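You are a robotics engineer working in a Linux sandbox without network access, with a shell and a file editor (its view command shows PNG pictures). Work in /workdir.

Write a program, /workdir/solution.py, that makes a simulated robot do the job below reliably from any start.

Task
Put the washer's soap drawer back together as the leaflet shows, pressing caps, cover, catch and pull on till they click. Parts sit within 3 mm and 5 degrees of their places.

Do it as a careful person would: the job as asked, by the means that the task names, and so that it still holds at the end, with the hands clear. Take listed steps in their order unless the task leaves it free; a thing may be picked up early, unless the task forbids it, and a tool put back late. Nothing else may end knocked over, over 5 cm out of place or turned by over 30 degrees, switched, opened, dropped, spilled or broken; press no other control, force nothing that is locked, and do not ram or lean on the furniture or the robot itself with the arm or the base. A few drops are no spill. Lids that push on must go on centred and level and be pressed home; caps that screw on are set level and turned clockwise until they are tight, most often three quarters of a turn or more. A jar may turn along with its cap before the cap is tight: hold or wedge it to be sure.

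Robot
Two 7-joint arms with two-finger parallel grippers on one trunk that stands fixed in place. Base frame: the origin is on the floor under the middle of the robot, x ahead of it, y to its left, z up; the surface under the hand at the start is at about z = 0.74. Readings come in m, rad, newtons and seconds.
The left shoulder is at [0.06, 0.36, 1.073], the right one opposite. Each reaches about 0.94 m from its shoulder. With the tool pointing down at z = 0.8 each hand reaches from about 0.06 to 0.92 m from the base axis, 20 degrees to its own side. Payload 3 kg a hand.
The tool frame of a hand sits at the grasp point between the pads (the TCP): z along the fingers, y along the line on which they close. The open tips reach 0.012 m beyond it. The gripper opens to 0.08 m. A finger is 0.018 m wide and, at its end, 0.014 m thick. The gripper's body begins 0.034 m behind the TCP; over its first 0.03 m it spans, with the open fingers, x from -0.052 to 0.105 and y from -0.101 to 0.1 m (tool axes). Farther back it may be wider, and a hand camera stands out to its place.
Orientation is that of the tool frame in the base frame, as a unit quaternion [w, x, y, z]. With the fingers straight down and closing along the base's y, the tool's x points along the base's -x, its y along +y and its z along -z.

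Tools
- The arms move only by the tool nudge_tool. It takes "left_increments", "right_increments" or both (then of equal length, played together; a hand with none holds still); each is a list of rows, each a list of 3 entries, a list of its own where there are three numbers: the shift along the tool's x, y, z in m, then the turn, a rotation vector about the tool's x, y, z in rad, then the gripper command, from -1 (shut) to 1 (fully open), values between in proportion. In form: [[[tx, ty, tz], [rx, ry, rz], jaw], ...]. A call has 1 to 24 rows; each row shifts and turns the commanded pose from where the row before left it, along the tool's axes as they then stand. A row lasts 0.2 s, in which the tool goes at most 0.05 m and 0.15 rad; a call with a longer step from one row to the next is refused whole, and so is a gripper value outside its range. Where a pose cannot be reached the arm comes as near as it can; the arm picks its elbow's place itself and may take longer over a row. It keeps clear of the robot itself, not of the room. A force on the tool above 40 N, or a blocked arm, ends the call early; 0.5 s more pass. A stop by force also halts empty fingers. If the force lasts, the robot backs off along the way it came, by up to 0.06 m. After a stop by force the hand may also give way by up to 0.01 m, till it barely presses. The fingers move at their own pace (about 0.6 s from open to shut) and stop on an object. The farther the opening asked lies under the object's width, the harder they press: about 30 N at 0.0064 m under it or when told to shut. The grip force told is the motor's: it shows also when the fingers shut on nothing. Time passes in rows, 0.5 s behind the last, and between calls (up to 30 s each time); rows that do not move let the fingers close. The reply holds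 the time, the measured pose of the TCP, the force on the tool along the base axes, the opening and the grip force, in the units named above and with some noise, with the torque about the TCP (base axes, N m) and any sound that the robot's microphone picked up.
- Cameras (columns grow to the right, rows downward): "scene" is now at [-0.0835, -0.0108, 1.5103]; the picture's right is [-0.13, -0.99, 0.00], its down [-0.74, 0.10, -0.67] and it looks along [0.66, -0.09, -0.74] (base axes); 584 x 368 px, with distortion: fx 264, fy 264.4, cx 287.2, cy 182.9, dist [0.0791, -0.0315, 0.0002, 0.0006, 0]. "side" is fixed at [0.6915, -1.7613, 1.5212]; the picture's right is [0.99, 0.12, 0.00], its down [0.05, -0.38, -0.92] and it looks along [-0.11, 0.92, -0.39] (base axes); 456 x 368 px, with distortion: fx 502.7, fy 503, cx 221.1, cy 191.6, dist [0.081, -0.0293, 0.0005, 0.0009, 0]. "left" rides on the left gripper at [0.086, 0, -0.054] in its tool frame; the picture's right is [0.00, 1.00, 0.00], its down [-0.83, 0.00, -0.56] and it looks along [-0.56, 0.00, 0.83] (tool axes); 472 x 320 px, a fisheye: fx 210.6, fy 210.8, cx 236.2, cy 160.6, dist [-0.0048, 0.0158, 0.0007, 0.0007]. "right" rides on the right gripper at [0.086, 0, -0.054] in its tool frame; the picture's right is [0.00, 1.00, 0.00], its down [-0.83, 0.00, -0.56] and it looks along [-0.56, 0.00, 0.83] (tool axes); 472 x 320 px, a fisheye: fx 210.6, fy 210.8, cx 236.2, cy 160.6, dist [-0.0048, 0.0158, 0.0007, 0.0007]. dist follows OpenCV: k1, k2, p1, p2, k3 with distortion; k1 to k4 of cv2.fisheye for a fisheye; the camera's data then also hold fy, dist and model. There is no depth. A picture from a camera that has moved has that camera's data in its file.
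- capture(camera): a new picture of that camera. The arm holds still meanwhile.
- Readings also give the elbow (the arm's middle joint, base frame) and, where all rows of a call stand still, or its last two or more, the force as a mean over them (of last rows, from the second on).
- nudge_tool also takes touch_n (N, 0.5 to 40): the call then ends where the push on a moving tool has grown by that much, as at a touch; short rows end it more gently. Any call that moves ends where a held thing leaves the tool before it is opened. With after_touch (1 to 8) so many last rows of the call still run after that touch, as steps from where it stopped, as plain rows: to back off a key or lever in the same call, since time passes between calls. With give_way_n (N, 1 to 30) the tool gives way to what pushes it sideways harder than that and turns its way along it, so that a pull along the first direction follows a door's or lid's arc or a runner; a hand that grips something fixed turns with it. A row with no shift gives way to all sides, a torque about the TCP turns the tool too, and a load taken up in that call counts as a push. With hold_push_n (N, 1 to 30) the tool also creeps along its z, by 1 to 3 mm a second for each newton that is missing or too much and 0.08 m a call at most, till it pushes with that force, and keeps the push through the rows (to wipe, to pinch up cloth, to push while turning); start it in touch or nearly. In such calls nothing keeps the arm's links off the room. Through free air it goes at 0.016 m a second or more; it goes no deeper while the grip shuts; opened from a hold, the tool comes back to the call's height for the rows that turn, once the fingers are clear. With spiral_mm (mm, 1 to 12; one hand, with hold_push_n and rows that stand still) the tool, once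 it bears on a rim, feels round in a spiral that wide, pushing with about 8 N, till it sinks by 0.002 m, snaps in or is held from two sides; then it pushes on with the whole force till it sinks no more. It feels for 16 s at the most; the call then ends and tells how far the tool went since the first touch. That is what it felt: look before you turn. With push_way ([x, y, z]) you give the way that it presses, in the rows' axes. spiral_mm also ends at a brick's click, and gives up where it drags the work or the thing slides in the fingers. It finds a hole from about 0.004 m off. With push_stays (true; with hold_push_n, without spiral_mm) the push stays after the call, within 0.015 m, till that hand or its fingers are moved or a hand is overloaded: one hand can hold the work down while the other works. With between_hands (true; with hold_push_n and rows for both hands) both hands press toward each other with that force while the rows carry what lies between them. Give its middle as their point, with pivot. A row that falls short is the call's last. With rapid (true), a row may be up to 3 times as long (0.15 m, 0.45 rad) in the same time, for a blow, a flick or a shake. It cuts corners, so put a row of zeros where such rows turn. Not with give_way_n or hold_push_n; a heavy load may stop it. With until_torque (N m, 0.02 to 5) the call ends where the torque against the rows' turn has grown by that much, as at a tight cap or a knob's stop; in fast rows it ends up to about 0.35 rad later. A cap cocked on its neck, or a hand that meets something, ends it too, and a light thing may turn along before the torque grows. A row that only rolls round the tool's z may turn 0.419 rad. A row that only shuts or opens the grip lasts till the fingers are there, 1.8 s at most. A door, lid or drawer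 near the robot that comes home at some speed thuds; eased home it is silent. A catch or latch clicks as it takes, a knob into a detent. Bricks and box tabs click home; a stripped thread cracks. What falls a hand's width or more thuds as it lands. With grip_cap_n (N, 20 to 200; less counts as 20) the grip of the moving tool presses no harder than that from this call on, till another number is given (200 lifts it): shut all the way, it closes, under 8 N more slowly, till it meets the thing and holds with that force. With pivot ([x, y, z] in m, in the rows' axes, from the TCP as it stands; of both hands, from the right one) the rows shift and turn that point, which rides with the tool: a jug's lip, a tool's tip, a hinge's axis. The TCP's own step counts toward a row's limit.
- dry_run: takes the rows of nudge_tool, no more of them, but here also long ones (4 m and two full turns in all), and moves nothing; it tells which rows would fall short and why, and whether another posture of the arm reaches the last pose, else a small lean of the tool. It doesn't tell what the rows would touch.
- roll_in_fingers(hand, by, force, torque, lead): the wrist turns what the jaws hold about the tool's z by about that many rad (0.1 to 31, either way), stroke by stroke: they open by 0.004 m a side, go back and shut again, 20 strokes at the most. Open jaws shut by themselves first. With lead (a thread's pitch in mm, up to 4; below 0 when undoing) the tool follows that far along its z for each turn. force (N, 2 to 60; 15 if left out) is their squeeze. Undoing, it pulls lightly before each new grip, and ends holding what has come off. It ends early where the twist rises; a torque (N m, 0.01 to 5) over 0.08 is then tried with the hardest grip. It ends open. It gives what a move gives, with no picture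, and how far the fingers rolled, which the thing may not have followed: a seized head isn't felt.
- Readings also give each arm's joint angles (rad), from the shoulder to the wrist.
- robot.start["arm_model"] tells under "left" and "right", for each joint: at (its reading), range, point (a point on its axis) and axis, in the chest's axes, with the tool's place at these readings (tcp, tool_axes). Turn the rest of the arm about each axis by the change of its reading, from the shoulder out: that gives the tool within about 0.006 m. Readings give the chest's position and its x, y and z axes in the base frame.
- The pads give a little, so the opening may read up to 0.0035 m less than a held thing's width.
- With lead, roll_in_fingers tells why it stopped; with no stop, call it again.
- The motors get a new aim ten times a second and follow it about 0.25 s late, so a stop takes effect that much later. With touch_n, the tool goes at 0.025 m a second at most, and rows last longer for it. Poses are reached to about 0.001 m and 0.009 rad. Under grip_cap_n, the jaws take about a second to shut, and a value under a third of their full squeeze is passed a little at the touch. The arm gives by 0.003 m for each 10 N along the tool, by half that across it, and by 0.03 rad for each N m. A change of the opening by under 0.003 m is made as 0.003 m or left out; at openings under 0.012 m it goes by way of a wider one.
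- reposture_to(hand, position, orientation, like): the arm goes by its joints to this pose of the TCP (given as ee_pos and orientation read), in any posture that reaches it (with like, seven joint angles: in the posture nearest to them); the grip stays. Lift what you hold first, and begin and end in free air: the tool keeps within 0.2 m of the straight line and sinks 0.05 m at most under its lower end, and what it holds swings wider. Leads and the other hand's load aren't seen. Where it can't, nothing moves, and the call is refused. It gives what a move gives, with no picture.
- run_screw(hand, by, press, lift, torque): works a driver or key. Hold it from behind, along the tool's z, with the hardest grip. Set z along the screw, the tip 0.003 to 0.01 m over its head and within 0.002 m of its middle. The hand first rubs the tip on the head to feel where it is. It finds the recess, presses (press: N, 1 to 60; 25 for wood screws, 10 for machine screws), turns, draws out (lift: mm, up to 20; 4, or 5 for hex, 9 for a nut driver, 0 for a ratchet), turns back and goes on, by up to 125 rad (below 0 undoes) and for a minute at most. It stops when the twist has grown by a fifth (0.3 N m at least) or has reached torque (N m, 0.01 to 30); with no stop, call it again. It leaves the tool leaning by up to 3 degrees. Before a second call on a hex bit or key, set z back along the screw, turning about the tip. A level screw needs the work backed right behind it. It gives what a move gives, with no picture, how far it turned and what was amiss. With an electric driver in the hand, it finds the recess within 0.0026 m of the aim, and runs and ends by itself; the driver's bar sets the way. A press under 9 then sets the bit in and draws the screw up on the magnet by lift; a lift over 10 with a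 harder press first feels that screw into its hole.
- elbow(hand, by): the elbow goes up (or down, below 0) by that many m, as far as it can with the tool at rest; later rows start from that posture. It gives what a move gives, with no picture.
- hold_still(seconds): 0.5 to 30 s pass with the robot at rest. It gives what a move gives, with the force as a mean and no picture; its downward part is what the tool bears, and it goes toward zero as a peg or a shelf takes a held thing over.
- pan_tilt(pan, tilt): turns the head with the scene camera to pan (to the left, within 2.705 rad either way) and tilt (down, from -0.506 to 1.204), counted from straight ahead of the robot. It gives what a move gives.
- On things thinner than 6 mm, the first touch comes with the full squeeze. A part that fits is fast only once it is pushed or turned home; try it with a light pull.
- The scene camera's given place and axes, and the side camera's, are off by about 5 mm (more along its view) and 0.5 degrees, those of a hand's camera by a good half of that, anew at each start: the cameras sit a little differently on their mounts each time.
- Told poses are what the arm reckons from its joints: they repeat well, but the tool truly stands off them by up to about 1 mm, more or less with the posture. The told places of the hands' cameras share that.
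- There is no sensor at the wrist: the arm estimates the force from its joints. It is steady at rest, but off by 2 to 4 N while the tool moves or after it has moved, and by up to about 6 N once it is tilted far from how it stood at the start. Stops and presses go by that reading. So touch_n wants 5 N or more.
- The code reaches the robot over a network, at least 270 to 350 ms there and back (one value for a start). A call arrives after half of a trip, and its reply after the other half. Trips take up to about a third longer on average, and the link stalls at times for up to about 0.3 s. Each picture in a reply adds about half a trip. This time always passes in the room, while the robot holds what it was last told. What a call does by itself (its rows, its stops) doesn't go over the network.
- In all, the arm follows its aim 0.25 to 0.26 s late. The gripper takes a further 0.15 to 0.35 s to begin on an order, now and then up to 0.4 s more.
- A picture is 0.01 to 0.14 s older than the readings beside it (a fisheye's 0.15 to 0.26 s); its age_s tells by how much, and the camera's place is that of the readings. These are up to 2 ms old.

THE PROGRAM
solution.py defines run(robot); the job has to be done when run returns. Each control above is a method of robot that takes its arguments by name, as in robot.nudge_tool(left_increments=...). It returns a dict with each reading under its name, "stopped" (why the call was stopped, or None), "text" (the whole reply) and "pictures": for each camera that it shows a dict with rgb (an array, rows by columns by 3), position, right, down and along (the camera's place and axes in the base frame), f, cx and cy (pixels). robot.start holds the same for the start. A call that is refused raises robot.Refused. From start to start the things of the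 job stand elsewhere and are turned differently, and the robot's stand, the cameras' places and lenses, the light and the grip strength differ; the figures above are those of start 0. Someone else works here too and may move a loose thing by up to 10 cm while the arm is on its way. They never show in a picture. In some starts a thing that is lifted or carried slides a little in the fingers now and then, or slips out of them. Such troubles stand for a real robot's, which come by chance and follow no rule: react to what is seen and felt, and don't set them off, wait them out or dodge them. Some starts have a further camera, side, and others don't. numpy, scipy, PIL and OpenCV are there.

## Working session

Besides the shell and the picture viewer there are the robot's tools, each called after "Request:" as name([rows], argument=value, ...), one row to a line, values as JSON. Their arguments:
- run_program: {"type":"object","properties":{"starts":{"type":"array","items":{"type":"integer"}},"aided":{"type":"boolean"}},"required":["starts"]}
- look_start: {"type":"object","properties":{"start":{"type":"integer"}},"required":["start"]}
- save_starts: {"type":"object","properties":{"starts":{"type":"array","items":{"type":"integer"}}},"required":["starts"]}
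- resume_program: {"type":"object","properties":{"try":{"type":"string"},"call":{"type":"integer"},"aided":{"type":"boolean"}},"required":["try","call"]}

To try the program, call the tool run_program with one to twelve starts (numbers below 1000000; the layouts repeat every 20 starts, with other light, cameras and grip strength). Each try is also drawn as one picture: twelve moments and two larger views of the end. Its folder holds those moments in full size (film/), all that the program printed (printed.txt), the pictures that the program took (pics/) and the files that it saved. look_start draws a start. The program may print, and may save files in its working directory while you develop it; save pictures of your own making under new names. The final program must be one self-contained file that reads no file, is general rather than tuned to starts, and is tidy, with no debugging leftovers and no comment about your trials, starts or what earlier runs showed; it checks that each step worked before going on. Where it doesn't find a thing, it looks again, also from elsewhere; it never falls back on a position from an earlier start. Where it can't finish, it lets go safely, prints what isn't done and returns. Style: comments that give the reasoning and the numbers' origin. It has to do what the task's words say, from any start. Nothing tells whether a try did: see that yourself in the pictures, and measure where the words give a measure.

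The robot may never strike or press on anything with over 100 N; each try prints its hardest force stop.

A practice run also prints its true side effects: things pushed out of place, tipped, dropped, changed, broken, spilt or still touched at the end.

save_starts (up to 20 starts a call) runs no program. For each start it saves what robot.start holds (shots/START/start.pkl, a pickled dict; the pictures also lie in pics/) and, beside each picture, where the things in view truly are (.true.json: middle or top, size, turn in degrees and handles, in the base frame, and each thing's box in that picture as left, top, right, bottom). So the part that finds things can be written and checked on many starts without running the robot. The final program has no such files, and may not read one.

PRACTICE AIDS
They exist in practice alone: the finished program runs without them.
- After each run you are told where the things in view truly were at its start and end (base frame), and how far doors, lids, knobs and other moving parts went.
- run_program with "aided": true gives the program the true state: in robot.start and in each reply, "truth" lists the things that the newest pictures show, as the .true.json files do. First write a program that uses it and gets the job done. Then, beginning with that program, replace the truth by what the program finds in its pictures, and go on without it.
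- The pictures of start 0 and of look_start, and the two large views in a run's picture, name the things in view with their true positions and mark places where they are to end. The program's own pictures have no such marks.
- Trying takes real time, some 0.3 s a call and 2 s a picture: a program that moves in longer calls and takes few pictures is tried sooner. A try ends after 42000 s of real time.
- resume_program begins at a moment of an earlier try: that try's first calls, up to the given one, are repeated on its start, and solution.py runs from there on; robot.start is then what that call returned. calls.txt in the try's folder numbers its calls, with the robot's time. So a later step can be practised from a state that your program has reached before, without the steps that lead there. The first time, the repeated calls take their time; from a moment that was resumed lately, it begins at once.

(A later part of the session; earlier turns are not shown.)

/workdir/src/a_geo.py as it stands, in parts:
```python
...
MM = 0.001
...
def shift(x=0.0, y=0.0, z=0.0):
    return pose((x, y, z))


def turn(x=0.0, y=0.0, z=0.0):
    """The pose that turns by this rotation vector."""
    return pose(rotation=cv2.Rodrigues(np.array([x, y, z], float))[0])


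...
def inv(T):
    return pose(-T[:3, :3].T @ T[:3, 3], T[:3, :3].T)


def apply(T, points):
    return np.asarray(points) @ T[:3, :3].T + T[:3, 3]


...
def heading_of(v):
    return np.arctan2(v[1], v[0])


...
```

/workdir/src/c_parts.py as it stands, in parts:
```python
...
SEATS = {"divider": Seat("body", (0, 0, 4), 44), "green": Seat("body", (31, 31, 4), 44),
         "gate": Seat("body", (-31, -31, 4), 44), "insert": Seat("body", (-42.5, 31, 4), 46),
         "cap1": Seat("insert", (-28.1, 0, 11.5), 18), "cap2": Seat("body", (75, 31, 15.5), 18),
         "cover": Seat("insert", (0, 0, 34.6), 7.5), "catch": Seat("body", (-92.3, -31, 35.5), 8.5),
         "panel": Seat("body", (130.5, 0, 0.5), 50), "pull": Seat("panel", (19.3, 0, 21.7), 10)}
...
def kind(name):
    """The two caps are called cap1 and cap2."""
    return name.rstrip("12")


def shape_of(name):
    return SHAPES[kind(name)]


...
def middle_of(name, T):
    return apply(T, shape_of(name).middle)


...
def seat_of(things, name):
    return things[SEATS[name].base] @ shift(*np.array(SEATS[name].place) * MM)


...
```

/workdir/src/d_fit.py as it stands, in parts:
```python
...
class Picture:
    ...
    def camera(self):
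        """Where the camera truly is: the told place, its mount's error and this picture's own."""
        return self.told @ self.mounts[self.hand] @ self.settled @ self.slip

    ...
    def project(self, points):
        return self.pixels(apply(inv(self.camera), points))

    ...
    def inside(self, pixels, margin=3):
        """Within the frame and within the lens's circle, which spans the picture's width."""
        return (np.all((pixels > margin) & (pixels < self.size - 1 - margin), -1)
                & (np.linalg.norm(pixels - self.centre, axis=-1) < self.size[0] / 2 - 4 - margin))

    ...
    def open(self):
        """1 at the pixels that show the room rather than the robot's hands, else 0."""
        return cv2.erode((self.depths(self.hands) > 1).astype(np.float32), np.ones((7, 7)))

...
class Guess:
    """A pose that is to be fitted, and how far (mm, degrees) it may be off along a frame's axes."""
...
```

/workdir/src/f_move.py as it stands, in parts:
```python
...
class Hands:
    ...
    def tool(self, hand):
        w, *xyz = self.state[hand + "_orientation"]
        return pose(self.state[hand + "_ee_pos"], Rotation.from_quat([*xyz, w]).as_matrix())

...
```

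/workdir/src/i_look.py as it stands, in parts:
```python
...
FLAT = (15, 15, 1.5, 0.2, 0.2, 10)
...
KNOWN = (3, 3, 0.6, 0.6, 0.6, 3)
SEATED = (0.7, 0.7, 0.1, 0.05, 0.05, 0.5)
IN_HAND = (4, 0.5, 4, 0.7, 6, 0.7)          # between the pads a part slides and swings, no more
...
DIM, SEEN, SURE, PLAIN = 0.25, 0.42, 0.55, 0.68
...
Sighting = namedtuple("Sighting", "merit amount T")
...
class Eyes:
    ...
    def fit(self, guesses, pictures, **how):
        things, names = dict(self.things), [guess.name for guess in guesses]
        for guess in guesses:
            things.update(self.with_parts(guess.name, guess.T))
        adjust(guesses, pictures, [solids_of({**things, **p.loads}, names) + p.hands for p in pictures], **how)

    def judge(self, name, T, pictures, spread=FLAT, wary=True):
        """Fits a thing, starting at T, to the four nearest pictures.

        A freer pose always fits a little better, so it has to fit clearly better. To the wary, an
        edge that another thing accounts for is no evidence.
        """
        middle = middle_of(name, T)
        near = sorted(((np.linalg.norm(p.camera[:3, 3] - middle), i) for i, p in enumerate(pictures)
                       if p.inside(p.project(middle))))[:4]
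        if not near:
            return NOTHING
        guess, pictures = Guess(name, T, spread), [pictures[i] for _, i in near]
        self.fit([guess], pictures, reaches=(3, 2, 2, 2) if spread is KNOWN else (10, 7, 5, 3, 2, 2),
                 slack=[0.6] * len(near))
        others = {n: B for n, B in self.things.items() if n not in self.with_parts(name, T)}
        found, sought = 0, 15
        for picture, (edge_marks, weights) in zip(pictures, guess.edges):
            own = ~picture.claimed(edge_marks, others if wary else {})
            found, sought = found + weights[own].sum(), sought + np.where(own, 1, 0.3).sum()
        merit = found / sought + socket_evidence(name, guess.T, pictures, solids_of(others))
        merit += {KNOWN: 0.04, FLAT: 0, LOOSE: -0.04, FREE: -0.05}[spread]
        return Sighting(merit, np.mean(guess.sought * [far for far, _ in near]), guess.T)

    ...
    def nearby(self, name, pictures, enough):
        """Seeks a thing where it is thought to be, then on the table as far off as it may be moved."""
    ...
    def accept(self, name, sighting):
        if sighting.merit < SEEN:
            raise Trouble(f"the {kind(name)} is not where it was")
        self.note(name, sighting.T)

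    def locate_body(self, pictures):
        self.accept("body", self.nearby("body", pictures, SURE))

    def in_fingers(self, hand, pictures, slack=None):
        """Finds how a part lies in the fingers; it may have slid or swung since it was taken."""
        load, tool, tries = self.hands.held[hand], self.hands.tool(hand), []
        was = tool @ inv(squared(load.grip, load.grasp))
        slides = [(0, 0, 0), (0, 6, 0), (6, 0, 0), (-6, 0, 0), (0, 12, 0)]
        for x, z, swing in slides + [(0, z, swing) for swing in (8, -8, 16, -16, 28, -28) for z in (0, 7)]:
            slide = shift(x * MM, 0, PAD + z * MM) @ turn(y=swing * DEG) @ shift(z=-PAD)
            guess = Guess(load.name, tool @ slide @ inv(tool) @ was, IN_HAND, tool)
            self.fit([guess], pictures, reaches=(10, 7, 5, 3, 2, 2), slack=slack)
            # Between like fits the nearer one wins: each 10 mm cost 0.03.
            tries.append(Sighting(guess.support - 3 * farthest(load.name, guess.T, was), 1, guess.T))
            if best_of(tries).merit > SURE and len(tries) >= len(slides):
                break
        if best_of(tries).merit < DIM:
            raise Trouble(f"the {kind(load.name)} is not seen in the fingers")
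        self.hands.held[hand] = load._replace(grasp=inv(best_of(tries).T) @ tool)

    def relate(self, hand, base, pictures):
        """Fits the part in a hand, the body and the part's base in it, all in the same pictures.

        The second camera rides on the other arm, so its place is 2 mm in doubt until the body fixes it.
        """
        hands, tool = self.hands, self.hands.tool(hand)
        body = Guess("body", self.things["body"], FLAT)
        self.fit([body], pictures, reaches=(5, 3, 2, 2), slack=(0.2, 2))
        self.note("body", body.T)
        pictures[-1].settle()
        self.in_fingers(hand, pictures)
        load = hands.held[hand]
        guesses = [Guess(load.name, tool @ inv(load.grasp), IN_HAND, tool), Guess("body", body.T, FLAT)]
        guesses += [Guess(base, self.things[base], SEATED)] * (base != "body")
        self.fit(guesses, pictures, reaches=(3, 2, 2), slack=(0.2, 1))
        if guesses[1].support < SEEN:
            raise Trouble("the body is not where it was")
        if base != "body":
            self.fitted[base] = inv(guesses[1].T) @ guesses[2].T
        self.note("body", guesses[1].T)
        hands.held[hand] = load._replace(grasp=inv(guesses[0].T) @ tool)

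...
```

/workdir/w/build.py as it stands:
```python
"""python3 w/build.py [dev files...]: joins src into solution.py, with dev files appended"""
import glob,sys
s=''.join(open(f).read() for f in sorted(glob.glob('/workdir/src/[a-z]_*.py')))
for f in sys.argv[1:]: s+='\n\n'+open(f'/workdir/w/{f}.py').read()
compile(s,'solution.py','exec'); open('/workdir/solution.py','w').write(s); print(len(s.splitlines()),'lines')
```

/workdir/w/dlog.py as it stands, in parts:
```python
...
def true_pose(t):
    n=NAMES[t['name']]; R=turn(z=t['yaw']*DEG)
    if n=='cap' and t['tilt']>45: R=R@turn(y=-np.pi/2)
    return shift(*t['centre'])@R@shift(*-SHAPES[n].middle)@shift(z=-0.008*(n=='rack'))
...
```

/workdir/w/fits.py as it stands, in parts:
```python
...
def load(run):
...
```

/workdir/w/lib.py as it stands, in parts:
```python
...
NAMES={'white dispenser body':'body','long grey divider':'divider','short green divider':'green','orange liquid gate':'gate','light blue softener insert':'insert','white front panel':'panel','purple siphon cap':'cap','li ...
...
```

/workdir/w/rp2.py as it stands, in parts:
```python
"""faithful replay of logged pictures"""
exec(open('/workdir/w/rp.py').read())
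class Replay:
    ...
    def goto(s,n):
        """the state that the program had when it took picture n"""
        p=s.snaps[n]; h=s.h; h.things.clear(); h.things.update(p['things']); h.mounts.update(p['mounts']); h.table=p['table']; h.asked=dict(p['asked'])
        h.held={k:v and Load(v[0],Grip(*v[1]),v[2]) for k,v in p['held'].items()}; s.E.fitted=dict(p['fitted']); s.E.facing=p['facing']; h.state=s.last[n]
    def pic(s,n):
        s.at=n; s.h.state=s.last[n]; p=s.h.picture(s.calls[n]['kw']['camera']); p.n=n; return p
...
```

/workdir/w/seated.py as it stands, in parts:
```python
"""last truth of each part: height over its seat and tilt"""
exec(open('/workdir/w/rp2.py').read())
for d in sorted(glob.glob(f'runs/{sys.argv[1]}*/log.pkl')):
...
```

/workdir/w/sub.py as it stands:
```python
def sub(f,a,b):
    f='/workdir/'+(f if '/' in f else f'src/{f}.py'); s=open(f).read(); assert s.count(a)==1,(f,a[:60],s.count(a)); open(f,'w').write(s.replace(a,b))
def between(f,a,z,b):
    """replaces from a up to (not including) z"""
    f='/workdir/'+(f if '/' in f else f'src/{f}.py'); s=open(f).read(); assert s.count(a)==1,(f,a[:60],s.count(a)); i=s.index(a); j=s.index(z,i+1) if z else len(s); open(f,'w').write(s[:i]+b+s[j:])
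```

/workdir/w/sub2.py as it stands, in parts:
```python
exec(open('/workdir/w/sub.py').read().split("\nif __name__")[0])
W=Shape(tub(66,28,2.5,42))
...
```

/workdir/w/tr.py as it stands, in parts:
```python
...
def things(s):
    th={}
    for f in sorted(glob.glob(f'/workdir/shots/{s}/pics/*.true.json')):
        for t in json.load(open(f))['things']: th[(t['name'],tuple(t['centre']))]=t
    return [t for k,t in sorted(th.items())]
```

```bash
cd /workdir && grep -n "CARRY panel" runs/016_start147/out.txt; awk '/pick panel/{f=1} f' runs/016_start147/out.txt | cut -c1-170 | head -70; cat w/rp.py
```

```text
227:[545] CARRY panel right pitch 0>0 seat askew False width 20 open 44 t=1209
[534] pick panel
  [539] pick fit panel moved [-0.1  0.4 -0.4 -0.4 -0.3  0. ] sup [0.85] [350] err [-1.3 -2.3  1.2]
  [543] sink left -0.4 xy [-0.2 -0.1] 
  [544] close True 19.4 of 20.0
[545] CARRY panel right pitch 0>0 seat askew False width 20 open 44 t=1209
  [549] in fingers 0.64 off nominal [ 0.4  0.4  0.2 -0.8  0.7 -0.2] err [ 0.  -2.1  0.8]
  [549] locate body 0.63/0.00 moved 14.6 up [-0.   -0.06  1.  ] err [ 0.9  9.5 -7.2]
  [556] in fingers 0.69 off nominal [ 0.7  1.8 -4.5 -0.   0.3  0.2] err [ 0.8 -2.4  4.9]
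  [556] relate fit panel moved [ 0.3  0.4 -3.6  0.6 -0.4  0.2] sup [0.56 0.25] [285 253] err [ 0.6 -2.4  1.3]
  [556] relate fit body moved [ 0.7  0.2  0.1 -0.8 -0.   0. ] sup [0.64 0.32] [757 497] err [ 2.9  2.1 -1.5]
  [559] in fingers 0.79 off nominal [ 1.1  0.8 -0.2 -0.8  0.7  0.1] err [ 0.8 -1.1 -0.4]
  [559] relate fit panel moved [ 0.2 -0.3  0.1  0.2  0.   0. ] sup [0.69 0.9 ] [282 272] err [ 0.5 -1.4 -0.2]
  [559] relate fit body moved [ 0.6 -0.1 -0.   0.   0.1 -0.1] sup [0.62 0.66] [724 506] err [ 2.6  0.7 -1.5]
  [562] in fingers 0.79 off nominal [ 0.9  0.5  0.2 -0.8  0.6  0. ] err [ 0.6 -1.9  0.2]
  [562] relate fit panel moved [ 0.2 -0.2  0.2  0.3 -0.  -0. ] sup [0.69 0.88] [278 273] err [ 0.3 -2.1  0.4]
  [562] relate fit body moved [ 0.4 -0.2 -0.1 -0.3  0.1 -0.1] sup [0.69 0.66] [720 516] err [ 2.8  0.4 -1.8]
  [566] sink left 56.0 xy [0.1 0.8] stop
  [571] sink left 54.9 xy [0.2 0.3] stop
  [576] sink left 52.7 xy [ 0.4 -0.4] stop
  [581] sink left 53.3 xy [-0.3  0.1] stop
  [586] sink left 52.7 xy [-0.1 -0.3] stop
  [590] in fingers 0.69 off nominal [ 0.1  0.7 -0.7 -0.3  5.2  0.2] err [-0.1 -1.2  0.3]
  [590] locate body 0.78/0.00 moved 5.5 up [ 0.   -0.03  1.  ] err [-1.9 -1.2  0.5]
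  [597] in fingers 0.60 off nominal [-0.6 -0.2  3.2 -0.6  5.2  0.3] err [-1.  -1.3 -3.1]
  [597] relate fit panel moved [ 0.3  0.6  3.4  0.2  0.4 -0. ] sup [0.68 0.22] [291 275] err [-0.4 -1.8  0.2]
  [597] relate fit body moved [-0.6 -0.5 -0.6 -0.6  0.1 -0. ] sup [0.67 0.65] [716 507] err [-2.9  7.8 -6.1]
  [600] in fingers 0.78 off nominal [-1.1  0.5  1.4 -0.4  5.3  0.3] err [-1.4 -1.5 -1.6]
  [600] relate fit panel moved [ 1.  -0.1  0.2 -0.4 -0.7  0.1] sup [0.52 0.89] [300 275] err [-1.2 -2.1 -1.4]
  [600] relate fit body moved [ 3.6  0.5  1.1  0.2 -0.   0.1] sup [0.71 0.62] [721 498] err [-2.2  4.5 -4.4]
  [603] in fingers 0.75 off nominal [-1.4  1.2 -0.6 -0.2  5.8  0.3] err [-0.3 -1.7  0.1]
  [603] relate fit panel moved [ 0.   0.3  0.2 -0.2  0.1  0. ] sup [0.75 0.88] [298 275] err [ 0.2 -1.8  0.2]
  [603] relate fit body moved [ 1.2  1.6  1.2  1.3 -0.1  0.4] sup [0.77 0.65] [702 509] err [ 1.2  0.6 -0.5]
  [608] sink left 52.5 xy [ 0.3 -0.2] stop
  [613] sink left 52.6 xy [0.9 0.5] stop
  [618] sink left 52.3 xy [0.4 0. ] stop
  [623] sink left 52.5 xy [0.8 0.1] stop
  [628] sink left 52.5 xy [-0.3  0.2] stop
  [632] in fingers 0.70 off nominal [-0.1  0.7 -0.4 -0.2  5.3  0.2] err [ 0.4 -1.5  0.8]
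  [632] locate body 0.82/0.00 moved 3.2 up [0. 0. 1.] err [ 1.8 -2.5  0.2]
  [639] in fingers 0.80 off nominal [-0.9  0.5 -0.8  0.   6.   0.3] err [-0.  -1.7  0.7]
  [639] relate fit panel moved [ 0.3 -0.1 -0.1 -0.1 -0.   0. ] sup [0.75 0.9 ] [289 258] err [-0.  -1.9  0.6]
  [639] relate fit body moved [-0.2 -0.  -0.2  0.   0.1 -0. ] sup [0.87 0.7 ] [684 506] err [ 1.8 -1.7  0.3]
  [643] sink left 7.7 xy [ 0.6 -0.6] stop
  [652] locate body 0.79/0.00 moved 0.9 up [ 0. -0.  1.] err [ 0.5 -1.3  0.9]
  [652] locate panel 0.94/0.00 moved 1.0 up [-0.01  0.    1.  ] err [ 0.3 -3.   1. ]
  [652] at seat up -0.0 0.9° clicked False presses 0
[652] PRESS panel
  [660] sink left -0.5 xy [-0.1  0.1] stop
  [672] locate body 0.77/0.00 moved 1.0 up [0. 0. 1.] err [ 1.3 -1.   0.4]
  [672] locate panel 0.93/0.00 moved 0.9 up [-0.02  0.    1.  ] err [ 0.8 -2.4  1.2]
  [672] at seat up 0.4 1.5° clicked True presses 1
[672] DONE panel t=1438
  [678] locate pull 0.85/0.57 moved 1.3 up [ 0.03 -0.    1.  ] err [ 1.1 -2.8  1.2]
[678] pick pull
  [683] pick fit pull moved [ 0.3  1.9  0.5  0.2 -0.   0.1] sup [0.86] [215] err [ 0.3 -1.   1.7]
  [687] sink left 0.1 xy [ 0.3 -0.3] 
  [688] close True 15.8 of 17.0
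  [689] STOP stopped in row 3 (right hand): the held thing left the tool; the commanded pose is now the measured one
[689] TROUBLE the part slipped out of the fingers in play<line<lift<pick
  [697] locate pull 1.10/0.77 moved 18.5 up [-1.   -0.    0.05] err [ 1.5 -3.3 -0.4]
[697] pick pull
  [704] pick fit pull moved [-1.   3.9  0.4 -0.5  0.3  0.5] sup [0.84] [166] err [-0.3  0.4  0.5]
  [708] sink left -0.2 xy [0.5 0.3] 
  [709] close True 19.4 of 20.0
[710] CARRY pull left pitch 0>-41 pass askew False width 20 open 44 t=1488
  [712] STOP stopped in row 5 (left hand): the held thing left the tool; the commanded pose is now the measured one
[712] TROUBLE the part slipped out of the fingers in play<follow<travel<hand_over
  [719] locate pull 1.00/0.67 moved 31.4 up [-1.    0.    0.01] err [-0.6 -0.  -0.4]
  [725] locate body 0.83/0.00 moved 2.8 up [0. 0. 1.] err [-0.8  0.7  0.8]
  [725] locate pull 1.09/0.82 moved 0.2 up [-1.    0.    0.01] err [-0.5 -0.3 -0.3]
exec(open('/workdir/w/fits.py').read().split("if __name__")[0])
import time
class R: pass
def state(run,n,name):
    D,calls,fits=load(run); f=[f for f in fits if f['n']==n and f['items'][0][0]==name][-1]
    st=[s for s in D['log'][-1]['states'] if s['n']<n][-1]
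    r=R(); r.start=D['start']; h=Hands(r); E=Eyes(h); h.things.update(f['things']); h.mounts.update(f['mounts']); h.table=f['table']; E.fitted=st['fitted']; E.facing=st['facing']
    if name in st['things']: h.things[name]=st['things'][name]
    P=[picture(calls,pn,h.mounts) for pn,_,_ in f['pics']]
    t=[t for t in calls[n]['out'].get('truth',[]) if NAMES.get(t['name'])==kind(name)]
    return h,E,P,t
def used(p,E,name,T,c,half,size=520,reach=3):
    """tile with the edge points used: green found, red not"""
    im=tile(p,[],c,half,size); o=Outline(shape_of(name),T,p,[(shape_of(n),B) for n,B in E.things.items() if n!=name]+p.hands)
    if len(o)<2: return im
    tg,nr,con=o.measure(T,reach); miss,_,_=edge_rows(o,T,tg,nr); w=edge_weights(miss,con,reach); at,_=o.in_picture(T)
    d=np.linalg.norm(c-p.camera[:3,3]); z=unit(c-p.camera[:3,3]); x=unit(np.cross(z,(0,0,1))); y=np.cross(z,x)
    r=p.rays(at); Q=p.camera[:3,3]+r*(d/(r@z))[:,None]-c
    for u,k in zip(np.c_[Q@x,Q@y]*size/(2*half)+size/2-.5,w):
        if abs(u).max()<2000: cv2.circle(im,(int(u[0]*16),int(u[1]*16)),14,(int(255*(1-k)),int(255*k),0),-1,cv2.LINE_AA,4)
    return im
```

```bash
cd /workdir && cat w/fits.py | head -50; grep -h "locate body" runs/016_start*/out.txt | awk '{print $4}' | cut -d/ -f1 | sort -n | awk '{a[NR]=$1} END{print NR, a[1],a[int(NR*.05)],a[int(NR*.25)],a[int(NR*.5)],a[int(NR*.75)],a[NR]}'; grep -h "locate body" runs/016_start*/out.txt | grep -o "up \[[^]]*\]" | sed 's/-0\. /0. /g; s/  */ /g' | sort | uniq -c | sort -rn | head -20; nproc; free -g
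```

```text
"""python3 w/fits.py RUN n[:half][:i] ...: overlay of the fits made after these calls (i-th of them)"""
exec(open('/workdir/w/lib.py').read())
def load(run):
    f=open(f'/workdir/runs/{run}/log.pkl','rb'); D=pickle.load(f)
    if 'log' not in D:
        D={'start':D,'log':[]}
        try:
            while True: D['log'].append(pickle.load(f))
        except (EOFError,pickle.UnpicklingError): pass
    L=D['log']
    return D,{e['n']:e for e in L if 'n' in e},L[-1].get('fits',[])
def picture(calls,n,mounts):
    e=calls[n]; h=e['kw']['camera']; p=Picture(e['out']['pictures'][h],h,mounts); p.n=n
    p.hands=[(CHIN,p.tool),(fingers(e['opening']),p.tool)]
    return p
def tile(p,items,c,half,size=400,dots=True):
    d=np.linalg.norm(c-p.camera[:3,3]); z=unit(c-p.camera[:3,3]); x=unit(np.cross(z,(0,0,1))); y=np.cross(z,x)
    g=(np.arange(size)-size/2+.5)*2*half/size
    im=cv2.remap(p.image,p.project(c+g[None,:,None]*x+g[:,None,None]*y).astype(np.float32),None,cv2.INTER_CUBIC)
    lo,hi=np.percentile(im,[0.5,99.8]); im=np.clip((im-lo)/(hi-lo+1)*255,0,255).astype(np.uint8)
    for k,(n,T) in enumerate(items if dots else []):
        px=all_edges(shape_of(n),T,p)
        if not len(px): continue
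        r=p.rays(px); r=r[r@z>0.1]; Q=p.camera[:3,3]+r*(d/(r@z))[:,None]-c
        for u in np.c_[Q@x,Q@y]*size/(2*half)+size/2-.5:
            if abs(u).max()<2000: cv2.circle(im,(int(u[0]*16),int(u[1]*16)),8,[(255,0,255),(255,255,0),(0,255,255)][k%3],-1,cv2.LINE_AA,4)
    return im
if __name__=='__main__':
    D,calls,fits=load(sys.argv[1]); ims=[];lab=[]
    for a in sys.argv[2:]:
        n,half,i=(a.split(':')+['',''])[:3]
        f=[f for f in fits if f['n']==int(n)][int(i or -1)]
        for pn,h,cam in f['pics']:
            p=picture(calls,pn,f['mounts']); p.slip=inv(p.camera)@cam
            name,T=f['items'][0]; sh=shape_of(name)
            ims.append(tile(p,f['items'],apply(T,sh.middle),float(half or 0)*MM or 0.03+0.6*np.max(sh.hi-sh.lo))); lab.append(f'{n} pic{pn} {h}')
    sheet(ims,lab,'w/m.png',min(4,len(ims)))
280 0.63 0.75 0.80 0.82 0.85 0.93
    197 up [0. 0. 1.]
     48 up [ 0. 0. 1.]
     10 up [0. 0.01 1. ]
     10 up [0. -0.01 1. ]
      5 up [ 0. -0.01 1. ]
      4 up [-0.01 0. 1. ]
      2 up [0.01 0. 1. ]
      1 up [0. -0.06 1. ]
      1 up [0. -0.04 1. ]
      1 up [ 0.01 0. 1. ]
      1 up [ 0. -0.03 1. ]
2
               total        used        free      shared  buff/cache   available
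Mem:               3           0           3           0           0           3
Swap:              0           0           0
```

```bash
cd /workdir && cat w/lib.py | head -20; cat > w/t15.py <<'E'
"""relate: the part's place against the body, versus the truth. python3 w/t15.py TAG starts..."""
exec(open('/workdir/w/rp2.py').read().replace("exec(open('/workdir/w/rp.py').read())","exec(open('/workdir/w/rp.py').read())"))
import pickle
def true_c(R,n,name,near):
    Us=[np.array(t['centre']) for m in n for t in R.calls[m]['out'].get('truth',[]) if NAMES.get(t['name'])==kind(name)]
    return min(Us,key=lambda U:np.linalg.norm(U-near)) if Us else None
rows=[]
for run in sys.argv[2:]:
    R=Replay(run)
    for f in R.fits:
        if len(f['items'])<2: continue
        name=f['items'][0][0]; ns=[p[0] for p in f['pics']]; hand=f['pics'][0][1]
        def rel(P,B):
            a,b=true_c(R,ns,name,middle_of(name,P)),true_c(R,ns,'body',middle_of('body',B))
            if a is None or b is None: return np.full(3,np.nan)
            return B[:3,:3].T@((middle_of(name,P)-a)-(middle_of('body',B)-b))*1e3
        old=rel(f['items'][0][1],f['items'][1][1])
        new=old; sup=0; t=time.time()
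        if sys.argv[1]!='old':
            R.goto(ns[-1]); P=[R.pic(n) for n in ns]
            try:
                R.E.relate(hand,SEATS[name].base,P); new=rel(R.h.tool(hand)@inv(R.h.held[hand].grasp),R.h.things['body'])
            except Trouble as e: new=np.full(3,np.nan); print(run,ns,e)
        rows.append((run,ns[-1],name,old,new,time.time()-t))
    del R
pickle.dump(rows,open(f'/workdir/w/rel_{sys.argv[1]}.pkl','wb'))
E
cat > w/t15s.py <<'E'
import pickle,sys,numpy as np,glob
np.set_printoptions(precision=1,suppress=True,linewidth=200)
rows=sum([pickle.load(open(f,'rb')) for f in sorted(glob.glob(f'/workdir/w/rel_{sys.argv[1]}*.pkl'))],[])
for name in dict.fromkeys(r[2] for r in rows):
    L=[r for r in rows if r[2]==name]; s=f'{name:8s} {len(L):3d}'
    for k in (3,4):
        E=np.array([r[k] for r in L]); m=np.nanmedian(E,0); d=np.linalg.norm((E-m)[:,:2],axis=1)
        s+=f' | med {m} rms {np.sqrt(np.nanmean(d**2)):.2f} p50 {np.nanmedian(d):.2f} >1.2: {int((d>1.2).sum())} max {np.nanmax(d):.1f}'
    print(s)
print('time',np.mean([r[5] for r in rows]))
E
python3 w/build.py dlog dtrace; time python3 w/t15.py old $(ls runs | grep ^016) && python3 w/t15s.py old | cut -d'|' -f1,2
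```

```text
import glob,sys,pickle,json
for _f in sorted(glob.glob('/workdir/src/[a-z]_*.py')):
    exec(compile(open(_f).read(),_f,'exec'))
from PIL import Image, ImageDraw
np.set_printoptions(precision=2,suppress=True,linewidth=200)
NAMES={'white dispenser body':'body','long grey divider':'divider','short green divider':'green','orange liquid gate':'gate','light blue softener insert':'insert','white front panel':'panel','purple siphon cap':'cap','light blue softener cover':'cover','red release catch':'catch','silver drawer pull':'pull','wooden drying rack':'rack','leaflet':'leaflet'}
def true_pose(t):
    n=NAMES[t['name']]; R=turn(z=t['yaw']*DEG)
    if n=='cap' and t['tilt']>45: R=R@turn(y=-np.pi/2)
    return shift(*t['centre'])@R@shift(*-SHAPES[n].middle)@shift(z=-0.008*(n=='rack'))
def sheet(ims,labels,out,cols):
    h=max(i.shape[0] for i in ims);w=max(i.shape[1] for i in ims); rows=(len(ims)+cols-1)//cols
    W=Image.new('RGB',(w*cols,h*rows))
    for k,(i,l) in enumerate(zip(ims,labels)):
        I=Image.fromarray(i); ImageDraw.Draw(I).text((3,3),l,fill=(255,255,0)); W.paste(I,((k%cols)*w,(k//cols)*h))
    W.save(out)
def zoom(pic,centre,half,size,marks=()):
    """crop round a pixel; marks: list of (pixels,colour)"""
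    s=size/(2*half); M=np.array([[s,0,size/2-centre[0]*s],[0,s,size/2-centre[1]*s]])
    im=cv2.warpAffine(np.clip(pic.rgb,0,255).astype(np.uint8),M,(size,size),flags=cv2.INTER_CUBIC)
2271 lines
divider   14 | med [-0.1 -0.  -0.4] rms 0.65 p50 0.51 >1.2: 0 max 1.1 
green     22 | med [ 0.2 -0.   0.2] rms 0.54 p50 0.39 >1.2: 1 max 1.3 
gate      21 | med [ 0.  -0.1  0.3] rms 0.65 p50 0.60 >1.2: 0 max 1.1 
insert    13 | med [-0.9  0.2  0.2] rms 1.12 p50 0.98 >1.2: 5 max 1.9 
cap1      12 | med [-0.4  0.  -0. ] rms 0.90 p50 0.88 >1.2: 2 max 1.5 
cap2      12 | med [-0.4  0.   0.3] rms 0.75 p50 0.57 >1.2: 2 max 1.4 
cover     19 | med [ 0.1  0.5 -0.5] rms 0.66 p50 0.58 >1.2: 0 max 1.1 
catch     12 | med [-0.4 -0.3  0.5] rms 0.75 p50 0.60 >1.2: 1 max 1.5 
panel     19 | med [ 0.6 -0.5  0.3] rms 2.95 p50 1.16 >1.2: 9 max 9.4 
pull      14 | med [ 1.3  0.  -0.1] rms 1.33 p50 0.84 >1.2: 4 max 2.6 
time 4.270408726945708e-07
real	0m2.622s
user	0m2.077s
sys	0m0.677s
```

```bash
cd /workdir && python3 w/sum.py 016 1500 | cut -c1-700
```

```text
141 divider@69 -0 | green@109 0 | gate@153 0 | insert@199 0 | cap1:table@239 0 -1 cap1:table@267 -1 cap1@292 1 *snap | cap2:table@337 0 cap2:table@367 -0 cap2@392 1 *snap | cover@436 3 *snap | catch@483 2 *snap | panel@526 51 51 51 0 | pull@584 press 0 *snap | end 630 1328 memory 268
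144 divider@69 0 | green@109 0 | gate@152 0 | insert@197 | 0 cap1:table@240 -0 cap1@266 *snap 0 | cap2:table@308 0 cap2@335 19 1 *snap | cover@383 4 *snap | catch@427 2 *snap | panel@471 50 50 -0 | pull@522 press *snap 1 | end 563 1252 memory 265
146 divider@71 -0 | green@114 0 | gate@157 0 | insert@199 0 | hunt@240:0.39 cap1:table@263 2 cap1:table@289 -0 cap1@314 19 19 21 19 19 19 2 *snap | cap2:table@396 
   !!398 the part slipped out of the fingers in play<follow<travel<put_down; hunt@412:0.80 cap2:table@429 3 cap2:table@456 0 cap2@481 2 *snap | cover@528 3 *snap | 
   !!565 the body is not where it was in accept<_acc<locate_body<inspect; LOST:catch hunt@604:0.15 
   !!604 the catch is not where it was in accept<_acc<inspect<find; LOST:catch 
   !!641 the body is not where it was in accept<_acc<locate_body<inspect; hunt@679:0.14 
   !!679 the catch is not where it was in accept<_acc<inspect<find; LOST:catch hunt@720:0.11 
   !!720 the catch is not where it was in accept<_acc<inspect<find; LOST:catch hunt@760:0.17 
   !!760 the catch is not where it was in accept<_acc<inspect<find; LOST:catch 
   !!797 the body is not where it was in accept<_acc<locate_body<inspect; LOST:catch hunt@836:0.18 
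   !!836 the catch is not where it was in accept<_acc<inspect<find; LOST:catch hunt@878:0.25 
   !!878 the catch is not where it was in accept<_acc<inspect<find; LOST:catch 
   !!915 the body is not where it was in accept<_acc<locate_body<inspect; LOST:catch hunt@954:0.20 
   !!954 the catch is not where it was in accept<_acc<inspect<find; LOST:catch hunt@995:0.18 
   !!995 the catch is not where it was in accept<_acc<inspect<find; LOST:catch 
   !!1032 the body is not where it was in accept<_acc<locate_body<inspect; LOST:catch hunt
147 divider@67 dry:meet dry:meet dry:meet [78] SHORT ['left hand out of reach, approached as far as the arm can: row 15 (row 15: the arm would meet the  [85] SHORT ['left hand out of reach, approached as far as the arm can: row 2 (row 2: the arm would meet the ot -0 | green@118 0 | gate@162 1 | insert@205 47 47 0 | cap1:table@255 -0 cap1:table@281 -0 cap1@307 2 *snap | cap2~:table@348 1 cap2:table@375 -1 cap2@400 19 18 19 1 *snap | cover@459 4 *snap | catch@504 1 *snap | panel@545 56 54 52 53 52 52 52 52 52 52 7 press -0 | 
   !!689 the part slipped out of the fingers in play<line<lift<pick; pull:pass@710 
   !!712 the part slipped out of the fingers in play<follow<travel<hand_over; pull~:pass@737 pull@753 
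   !!760 something is in the way in approach<align<insert; pull@790 
   !!793 no clear way in follow<travel<align<insert; pull:table@821 34 
   !!825 the place is taken in put_down; pull:table@856 3 pull@887 press 0 *snap | end 936 1874 memory 266
149 hunt@65:0.30 
   !!65 the divider is not where it was in accept<_acc<inspect<find; divider~:table@110 1 divider@137 0 | green@179 43 0 | gate@227 0 | insert@272 0 | cap1:table@314 -0 cap1:table@339 -0 cap1@365 2 *snap | cap2:table@410 0 cap2@437 18 20 1 *snap | cover@491 1 *snap | catch@535 2 *snap | panel@576 
   !!578 the part slipped out of the fingers in play<follow<travel<align; panel~:pass@602 panel@618 2 press 1 | pull@675 press 2 *snap | end 722 1505 memory 289
151 divider@69 -0 | green@109 1 | gate@153 | insert@197 
   !!199 the part slipped out of the fingers in play<follow<travel<align; insert@217 0 | cap1:table@261 5 cap1:table@287 *thud 
   !!289 the part slipped out of the fingers in play<follow<travel<put_down; cap1:table@311 0 cap1@338 20 19 19 19 2 *snap | cap2:table@399 2 cap2:table@424 1 cap2@449 
   !!451 the part slipped out of the fingers in play<follow<travel<align; cap2@469 17 1 *snap | cover@518 8 5 4 *snap | catch@574 2 *snap | panel@620 50 50 51 6 press 0 | pull~:table@699 1 pull@726 press *snap 1 | end 775 1541 memory 278
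152 divider@67 -0 | green@109 0 | gate@152 -0 | insert@197 -0 | cap1:table@241 -0 cap1@266 
   !!268 the part slipped out of the fingers in play<follow<travel<align; hunt@282:0.75 cap1:table@300 1 cap1:table@325 1 cap1:table@351 0 cap1@376 2 *snap | cap2:table@419 0 cap2@445 1 *snap | cover@488 5 6 5 6 6 1 *snap | catch@567 2 *snap | panel@608 50 50 -0 | pull@659 dry:meet dry:meet dry:meet dry:meet press 0 *snap | end 706 1516 memory 270
154 divider@70 | green@114 0 | gate@157 -0 | insert@203 -0 | cap1:table@245 0 cap1:table@271 8 cap1@295 21 19 21 3 *snap | cap2:table@352 2 -1 cap2:table@378 0 cap2@404 1 *snap | cover:table@447 -0 cover@473 1 *snap | catch@516 1 *snap | panel@561 | 
   !!599 the pull has been moved in pick; pull@647 press *snap 0 | end 694 1438 memory 272
155 divider@69 -0 | green@109 1 | gate@152 -0 | insert@197 -0 | cap1:table@240 [244] SHORT ['left hand out of reach, approached as far as the arm can: row 1 (row 1: joint 6 at its end (1 is [245] SHORT ['left hand out of reach, approached as far as the arm can: row 3 (row 3: joint 6 at its end (1 is [246] SHORT ['left hand out of reach, approached as far as the arm can: row 3 (row 3: joint 6 at its end (1 is 
   !!246 the place is taken in put_down; cap1:table@274 -0 cap1@302 2 *snap | cap2:table@346 -4 cap2@373 2 *snap | cover@417 6 1 *snap | catch@464 2 *snap | panel@505 0 | 1 
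   !!546 the grasp missed in pick; pull~:table@594 2 pull@619 press 9 
   !!662 no grasp within reach in next_carry; press -0 *snap | end 713 1467 memory 273
157 divider@70 dry:meet dry:meet dry:meet dry:meet 0 | green@114 0 | gate@157 0 | insert@203 -0 | cap1:table@247 1 cap1:table@273 -0 cap1@298 2 *snap | cap2:table@341 0 cap2@368 1 *snap | cover@412 1 *snap | catch@453 2 *snap | panel@494 0 | pull@534 press *snap 1 | end 577 1237 memory 271
158 divider@70 dry:meet dry:meet dry:meet dry:meet -0 | green@114 44 1 | gate@162 0 | insert@205 1 | cap1:table@246 -0 cap1@274 2 *snap | cap2:table@318 2 cap2:table@343 -0 cap2@368 18 1 *snap | cover@416 2 *snap | catch@458 2 *snap | panel@501 51 0 | pull@546 press 2 *snap | end 594 1266 memory 270
```

```bash
cd /workdir && cat > w/t16.py <<'E'
"""true seated places in the body's true frame, minus the model's"""
exec(open('/workdir/w/rp2.py').read())
import collections
acc=collections.defaultdict(list)
for run in sorted(glob.glob('/workdir/runs/01[346]_start*')):
    run=run.split('/')[-1]
    try: D,calls,fits=load(run)
    except Exception as e: continue
    per=collections.defaultdict(dict)
    for n,e in calls.items():
        tr=e['out'].get('truth') if e['call']=='capture' else None
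        if not tr: continue
        B=[t for t in tr if NAMES.get(t['name'])=='body']
        if not B: continue
        B=true_pose(B[0]); things={'body':B}
        for name in SEATS:
            S=things[name]=seat_of(things,name)
            for t in tr:
                if NAMES.get(t['name'])==kind(name):
                    d=B[:3,:3].T@(np.array(t['centre'])-middle_of(name,S))*1e3
                    if np.abs(d).max()<2.6 and t['tilt']<3: per[name][tuple(np.round(d,2))]=d
    for name,v in per.items(): acc[name].append(np.mean(list(v.values()),0))
    del D,calls
for name in SEATS: print(name,len(acc[name]),np.mean(acc[name],0),np.std(acc[name],0))
E
python3 w/t16.py; python3 - <<'E'
import pickle,numpy as np
np.set_printoptions(precision=1,suppress=True)
for r in pickle.load(open('/workdir/w/rel_old.pkl','rb')):
    if r[2] in('panel','insert'): print(r[0],r[1],r[2],r[3])
E
```

```text
divider 25 [-0.04 -0.26 -0.1 ] [0.25 0.33 0.  ]
green 25 [-0.94 -0.35  0.5 ] [0.37 0.5  0.  ]
gate 25 [ 0.88 -0.03  0.  ] [0.4  0.51 0.  ]
insert 25 [-0.17 -0.33 -0.1 ] [0.57 0.61 0.  ]
cap1 24 [-0.22 -0.2   0.06] [0.74 0.73 0.06]
cap2 24 [-0.    0.    1.05] [0.19 0.29 0.  ]
cover 24 [-0.26 -0.28  0.46] [0.82 0.7  0.21]
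catch 22 [0.29 0.01 0.5 ] [0.25 0.47 0.  ]
panel 22 [0. 0. 0.] [0.36 0.54 0.  ]
pull 19 [0.06 0.25 0.85] [0.41 0.91 0.22]
016_start141 209 insert [ 0.2  1.8 -0.4]
016_start141 536 panel [-0.1 -1.1  0.7]
016_start141 539 panel [ 0.  -1.   0.1]
016_start144 207 insert [ 0.6  0.8 -0.5]
016_start144 482 panel [ 1.   0.1 -0.8]
016_start146 209 insert [0.2 1.  0.2]
016_start146 212 insert [-0.5  1.6 -0.1]
016_start147 215 insert [-0.9  0.3  0.8]
016_start147 556 panel [ 3.4 -2.5  2.6]
016_start147 559 panel [ 2.  -2.3  1.1]
016_start147 562 panel [ 2.4 -2.8  1.9]
016_start147 597 panel [9.7 1.7 6.4]
016_start147 600 panel [6.6 0.6 3. ]
016_start147 603 panel [ 2.3 -1.1  0.7]
016_start147 639 panel [ 0.2 -1.9  0.3]
016_start149 282 insert [-1.4  0.1  0.2]
016_start149 628 panel [ 1.1 -0.1 -0.3]
016_start151 228 insert [-1.6 -0.1 -0.1]
016_start151 231 insert [-1.2 -0.2  0.3]
016_start151 631 panel [ 0.4 -0.8  0.1]
016_start151 634 panel [ 0.6 -1.4  0.3]
016_start152 208 insert [-1.6 -0.5 -0.3]
016_start152 618 panel [-0.8 -0.1 -0.1]
016_start154 213 insert [0.1 0.5 0.2]
016_start154 572 panel [ 0.5 -0.1 -0.5]
016_start154 575 panel [ 0.7  1.2 -0.6]
016_start155 207 insert [-1.2  0.2  0.9]
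016_start155 515 panel [ 0.6  0.6 -1.4]
016_start157 213 insert [-1.  -0.4  0.1]
016_start157 504 panel [ 0.1 -0.5  0.5]
016_start158 216 insert [-0.4 -1.2  0.4]
016_start158 511 panel [ 0.2 -0.4  0.7]
```

```bash
cd /workdir && cp -r src w/src_016 && cat > /tmp/e1.py <<'E'
exec(open('/workdir/w/sub.py').read())
sub('i_look','''SEATED = (0.7,''','''LEVEL = (4, 4, 0.4, 0.04, 0.04, 3)          # the body stands flat on the table
SEATED = (0.7,''')
sub('i_look','''        middle = middle_of(name, T)
        near = sorted(((np.linalg.norm(p.camera[:3, 3] - middle), i) for i, p in enumerate(pictures)
                       if p.inside(p.project(middle))))[:4]
''','''        middle, corners = middle_of(name, T), apply(T, shape_of(name).corners)
        near = [(np.linalg.norm(p.camera[:3, 3] - middle), i) for i, p in enumerate(pictures)]
        near = sorted([(far, i) for far, i in near if pictures[i].inside(pictures[i].project(middle))]
                      or [(far, i) for far, i in near if pictures[i].inside(pictures[i].project(corners)).any()])[:4]
''')
between('i_look','''    def locate_body(self, pictures):''','''    def in_fingers(''','''    def fit_body(self, pictures, slack):
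        """Fits the body near its last place. Its rim's edges are 2.5 mm apart and easily confused."""
        was, fits = self.things["body"], []
        level = shift(*was[:2, 3], self.hands.table) @ turn(z=heading_of(was[:3, 0]))
        for x, y in ((0, 0), (3, 0), (-3, 0), (0, 3), (0, -3)):
            body = Guess("body", level @ shift(x * MM, y * MM), LEVEL)
            self.fit([body], pictures, reaches=(5, 3, 2, 2), slack=slack)
            fits.append((body, [picture.slip for picture in pictures]))
        body, slips = max(fits, key=lambda fit: fit[0].support)
        for picture, slip in zip(pictures, slips):
            picture.slip = slip
        return body

    def locate_body(self, pictures):
        body = self.fit_body(pictures, [0.6] * len(pictures))
        if body.support < PLAIN:
            was = self.things["body"]
            self.things["body"] = self.nearby("body", pictures, SURE).T
            if self.things["body"] is not None:
                body = max(body, self.fit_body(pictures, [0.6] * len(pictures)), key=lambda body: body.support)
            self.things["body"] = was
        self.accept("body", Sighting(body.support, 1, body.T))

''')
sub('i_look','''        body = Guess("body", self.things["body"], FLAT)
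        self.fit([body], pictures, reaches=(5, 3, 2, 2), slack=(0.2, 2))
''','''        body = self.fit_body(pictures, slack=(0.2, 2))
''')
sub('i_look','''Guess("body", body.T, FLAT)]''','''Guess("body", body.T, LEVEL)]''')
E
python3 /tmp/e1.py; L=($(ls runs | grep ^016)); (python3 w/t15.py new1 ${L[@]:0:5} & python3 w/t15.py new2 ${L[@]:5} ; wait); python3 w/t15s.py new
```

```text
divider   14 | med [-0.1 -0.  -0.4] rms 0.65 p50 0.51 >1.2: 0 max 1.1 | med [-0.1 -0.  -0.4] rms 0.63 p50 0.51 >1.2: 0 max 1.0
green     22 | med [ 0.2 -0.   0.2] rms 0.54 p50 0.39 >1.2: 1 max 1.3 | med [0.2 0.  0.2] rms 0.57 p50 0.40 >1.2: 1 max 1.4
gate      21 | med [ 0.  -0.1  0.3] rms 0.65 p50 0.60 >1.2: 0 max 1.1 | med [-0.  -0.1  0.3] rms 0.63 p50 0.56 >1.2: 0 max 1.0
insert    13 | med [-0.9  0.2  0.2] rms 1.12 p50 0.98 >1.2: 5 max 1.9 | med [-1.   0.2 -0. ] rms 1.15 p50 0.77 >1.2: 6 max 2.0
cap1      12 | med [-0.4  0.  -0. ] rms 0.90 p50 0.88 >1.2: 2 max 1.5 | med [-0.3 -0.   0.1] rms 0.87 p50 0.82 >1.2: 2 max 1.5
cap2      12 | med [-0.4  0.   0.3] rms 0.75 p50 0.57 >1.2: 2 max 1.4 | med [-0.4  0.2 -0. ] rms 0.77 p50 0.58 >1.2: 2 max 1.5
cover     19 | med [ 0.1  0.5 -0.5] rms 0.66 p50 0.58 >1.2: 0 max 1.1 | med [ 0.1  0.5 -0.6] rms 0.65 p50 0.58 >1.2: 0 max 1.1
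catch     12 | med [-0.4 -0.3  0.5] rms 0.75 p50 0.60 >1.2: 1 max 1.5 | med [-0.4 -0.3  0.4] rms 0.75 p50 0.65 >1.2: 2 max 1.4
panel     19 | med [ 0.6 -0.5  0.3] rms 2.95 p50 1.16 >1.2: 9 max 9.4 | med [ 0.4 -0.8  0.2] rms 1.07 p50 0.72 >1.2: 6 max 2.0
pull      14 | med [ 1.3  0.  -0.1] rms 1.33 p50 0.84 >1.2: 4 max 2.6 | med [ 1.4 -0.  -0.1] rms 1.60 p50 1.42 >1.2: 8 max 3.6
time 1.5698149581498737
```

```bash
cd /workdir && python3 - <<'E'
import pickle,numpy as np
np.set_printoptions(precision=1,suppress=True)
for r in pickle.load(open('/workdir/w/rel_new1.pkl','rb'))+pickle.load(open('/workdir/w/rel_new2.pkl','rb')):
    if r[2] in('panel','pull'): print(r[0],r[1],r[2],r[3],r[4])
E
grep -h -A3 "relate fit pull" runs/016_start1[45][1478]/out.txt | grep relate | cut -c1-150 | head -40
```

```text
016_start141 536 panel [-0.1 -1.1  0.7] [-0.2 -1.   0.8]
016_start141 539 panel [ 0.  -1.   0.1] [-0.2 -0.9  0.1]
016_start141 594 pull [ 1.6 -0.7 -0.2] [ 0.9 -0.7 -0.1]
016_start144 482 panel [ 1.   0.1 -0.8] [ 1.3 -0.1 -0.6]
016_start144 532 pull [ 1.7  0.  -0.3] [ 3.2 -0.  -0. ]
016_start147 556 panel [ 3.4 -2.5  2.6] [ 0.2 -0.8  0.6]
016_start147 559 panel [ 2.  -2.3  1.1] [-0.4 -1.5 -0.3]
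016_start147 562 panel [ 2.4 -2.8  1.9] [ 0.4 -1.5  0.4]
016_start147 597 panel [9.7 1.7 6.4] [ 0.6 -2.1  0.5]
016_start147 600 panel [6.6 0.6 3. ] [ 2.  -2.   0.4]
016_start147 603 panel [ 2.3 -1.1  0.7] [ 0.8 -1.2  0.3]
016_start147 639 panel [ 0.2 -1.9  0.3] [-0.3 -1.8  0.2]
016_start147 898 pull [ 1.2 -1.5  0.5] [ 2.  -1.5  0.3]
016_start147 901 pull [ 2.3 -0.5  1. ] [ 2.9 -0.6  0.9]
016_start149 628 panel [ 1.1 -0.1 -0.3] [ 1.2 -0.  -0.1]
016_start149 685 pull [ 0.6 -1.8 -0.1] [-1.7 -2.  -0.3]
016_start151 631 panel [ 0.4 -0.8  0.1] [ 0.4 -0.7  0.1]
016_start151 634 panel [ 0.6 -1.4  0.3] [ 0.5 -1.3  0.3]
016_start151 736 pull [ 1.   0.5 -0.6] [ 0.8  0.2 -0.7]
016_start152 618 panel [-0.8 -0.1 -0.1] [-0.5  0.1  0.1]
016_start152 673 pull [1.1 0.9 0.4] [1.1 0.9 0.3]
016_start154 572 panel [ 0.5 -0.1 -0.5] [ 0.7 -0.1 -0.4]
016_start154 575 panel [ 0.7  1.2 -0.6] [ 1.   1.1 -0.5]
016_start154 657 pull [ 1.9 -0.1  1.2] [ 2.3 -0.2  1.1]
016_start154 660 pull [ 1.9 -0.6  1.1] [ 0.1 -0.8  0.8]
016_start155 515 panel [ 0.6  0.6 -1.4] [ 1.   0.6 -1.3]
016_start155 629 pull [-1.2  0.6 -1.1] [-0.4  0.5 -1. ]
016_start155 632 pull [-1.2  0.5 -0.9] [-0.2  0.5 -0.9]
016_start157 504 panel [ 0.1 -0.5  0.5] [ 0.2 -0.4  0.6]
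016_start157 544 pull [2.  0.1 1.3] [ 2.7 -0.   1.3]
016_start158 511 panel [ 0.2 -0.4  0.7] [-0.1 -0.3  0.8]
016_start158 556 pull [ 1.3  0.9 -0.7] [ 1.8  0.9 -0.5]
016_start158 559 pull [ 1.4  0.2 -0.8] [ 1.6  0.1 -0.4]
  [594] relate fit pull moved [-0.1 -0.1 -0.1 -0.   0.1 -0. ] sup [0.79 0.95] [174 105] err [-0.1  1.4  1.3]
  [594] relate fit body moved [-1.1  0.   0.   0.   0.  -0. ] sup [0.93 0.8 ] [441 482] err [0.4 3.1 1.5]
  [594] relate fit panel moved [-0.1 -0.  -0.  -0.   0.  -0.1] sup [0.76 0.8 ] [210 208] err [-0.1  0.9  1.7]
  [532] relate fit pull moved [ 0.3 -0.3 -0.3 -0.2 -0.2  0. ] sup [0.75 0.84] [171 105] err [-0.7  1.6 -0.1]
  [532] relate fit body moved [-0.3  0.   0.1  0.   0.1  0. ] sup [0.86 0.63] [501 468] err [-2.2  2.3  0.2]
  [532] relate fit panel moved [-0.1 -0.3 -0.   0.1  0.  -0.1] sup [0.86 0.76] [213 206] err [-1.8  1.4 -0.1]
  [898] relate fit pull moved [-0.  -0.1 -0.2 -0.1  0.3 -0. ] sup [0.73 0.91] [174 106] err [ 0.4 -2.3  0.8]
  [898] relate fit body moved [-0.6  0.1 -0.1  0.1  0.  -0. ] sup [0.87 0.71] [481 477] err [ 1.8 -1.1  0.4]
  [898] relate fit panel moved [ 0.2 -0.1  0.  -0.   0.   0.1] sup [0.71 0.73] [214 209] err [ 0.6 -2.4  0.9]
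  [901] relate fit pull moved [-0.   0.  -0.2 -0.   0.1 -0. ] sup [0.73 0.96] [173  89] err [ 1.5 -2.1  1.7]
  [901] relate fit body moved [-0.8  0.1 -0.  -0.   0.  -0. ] sup [0.87 0.71] [450 474] err [1.9 0.2 0.7]
  [901] relate fit panel moved [ 0.5  0.  -0.  -0.   0.   0. ] sup [0.74 0.73] [215 210] err [ 0.8 -2.4  1.3]
  [736] relate fit pull moved [-0.2  0.7  0.9  0.3  0.1 -0. ] sup [0.77 0.69] [173 149] err [0.4 1.6 2.9]
  [736] relate fit body moved [-0.1  0.   0.3 -0.   0.  -0. ] sup [0.89 0.71] [479  56] err [-0.4  2.4  3.5]
  [736] relate fit panel moved [ 0.8 -0.3 -0.  -0.  -0.  -0.3] sup [0.27 0.72] [232 300] err [-0.3  3.1  2.6]
  [657] relate fit pull moved [-0.1 -0.2 -1.1 -0.1  0.5  0. ] sup [0.84 0.75] [173 164] err [ 1.  -1.3  0.8]
  [657] relate fit body moved [-0.1  0.  -0.1  0.  -0.  -0. ] sup [0.95 0.7 ] [443  70] err [ 0.3 -2.  -0.4]
  [657] relate fit panel moved [ 0.8 -0.   0.  -0.   0.   0.3] sup [0.43 0.77] [219 319] err [ 1.  -1.4  0.3]
  [660] relate fit pull moved [-0.1 -0.3 -0.5 -0.2  0.4 -0. ] sup [0.73 0.79] [172 164] err [ 1.4 -1.   0.6]
  [660] relate fit body moved [-0.1  0.   0.1  0.  -0.   0. ] sup [0.95 0.75] [435  71] err [ 0.2 -2.6 -0.5]
  [660] relate fit panel moved [ 0.6 -0.1 -0.  -0.   0.  -0.2] sup [0.41 0.79] [217 321] err [ 1.2 -1.3  0.2]
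  [544] relate fit pull moved [-0.1  0.3  0.7  0.1 -0.2 -0. ] sup [0.78 0.74] [175 162] err [-1.3 -0.5  0.6]
  [544] relate fit body moved [0.1 0.  0.1 0.  0.  0. ] sup [0.93 0.56] [482  67] err [-0.7 -2.4 -0.7]
  [544] relate fit panel moved [ 0.9  0.2 -0.  -0.  -0.  -0.4] sup [0.27 0.75] [216 277] err [-1.2 -1.8 -0.3]
  [556] relate fit pull moved [-0.3  0.3 -0.4  0.1  0.3  0.1] sup [0.77 0.94] [172 104] err [ 2.3  0.9 -0.3]
  [556] relate fit body moved [-0.2 -0.  -0.2  0.   0.1  0.1] sup [0.91 0.69] [479 480] err [1.3 2.1 0.4]
  [556] relate fit panel moved [ 1.7 -0.   0.   0.1  0.  -0.2] sup [0.38 0.78] [217 210] err [1.4 1.4 0. ]
  [559] relate fit pull moved [-0.1  0.1  0.2  0.   0.1  0. ] sup [0.87 0.95] [171 107] err [ 1.7 -0.2  0.6]
  [559] relate fit body moved [0.  0.  0.3 0.  0.  0. ] sup [0.92 0.73] [481 477] err [1.5 1.2 1.4]
  [559] relate fit panel moved [ 0.1  0.4 -0.1  0.   0.   0.2] sup [0.83 0.83] [223 207] err [1.7 0.5 0.8]
```

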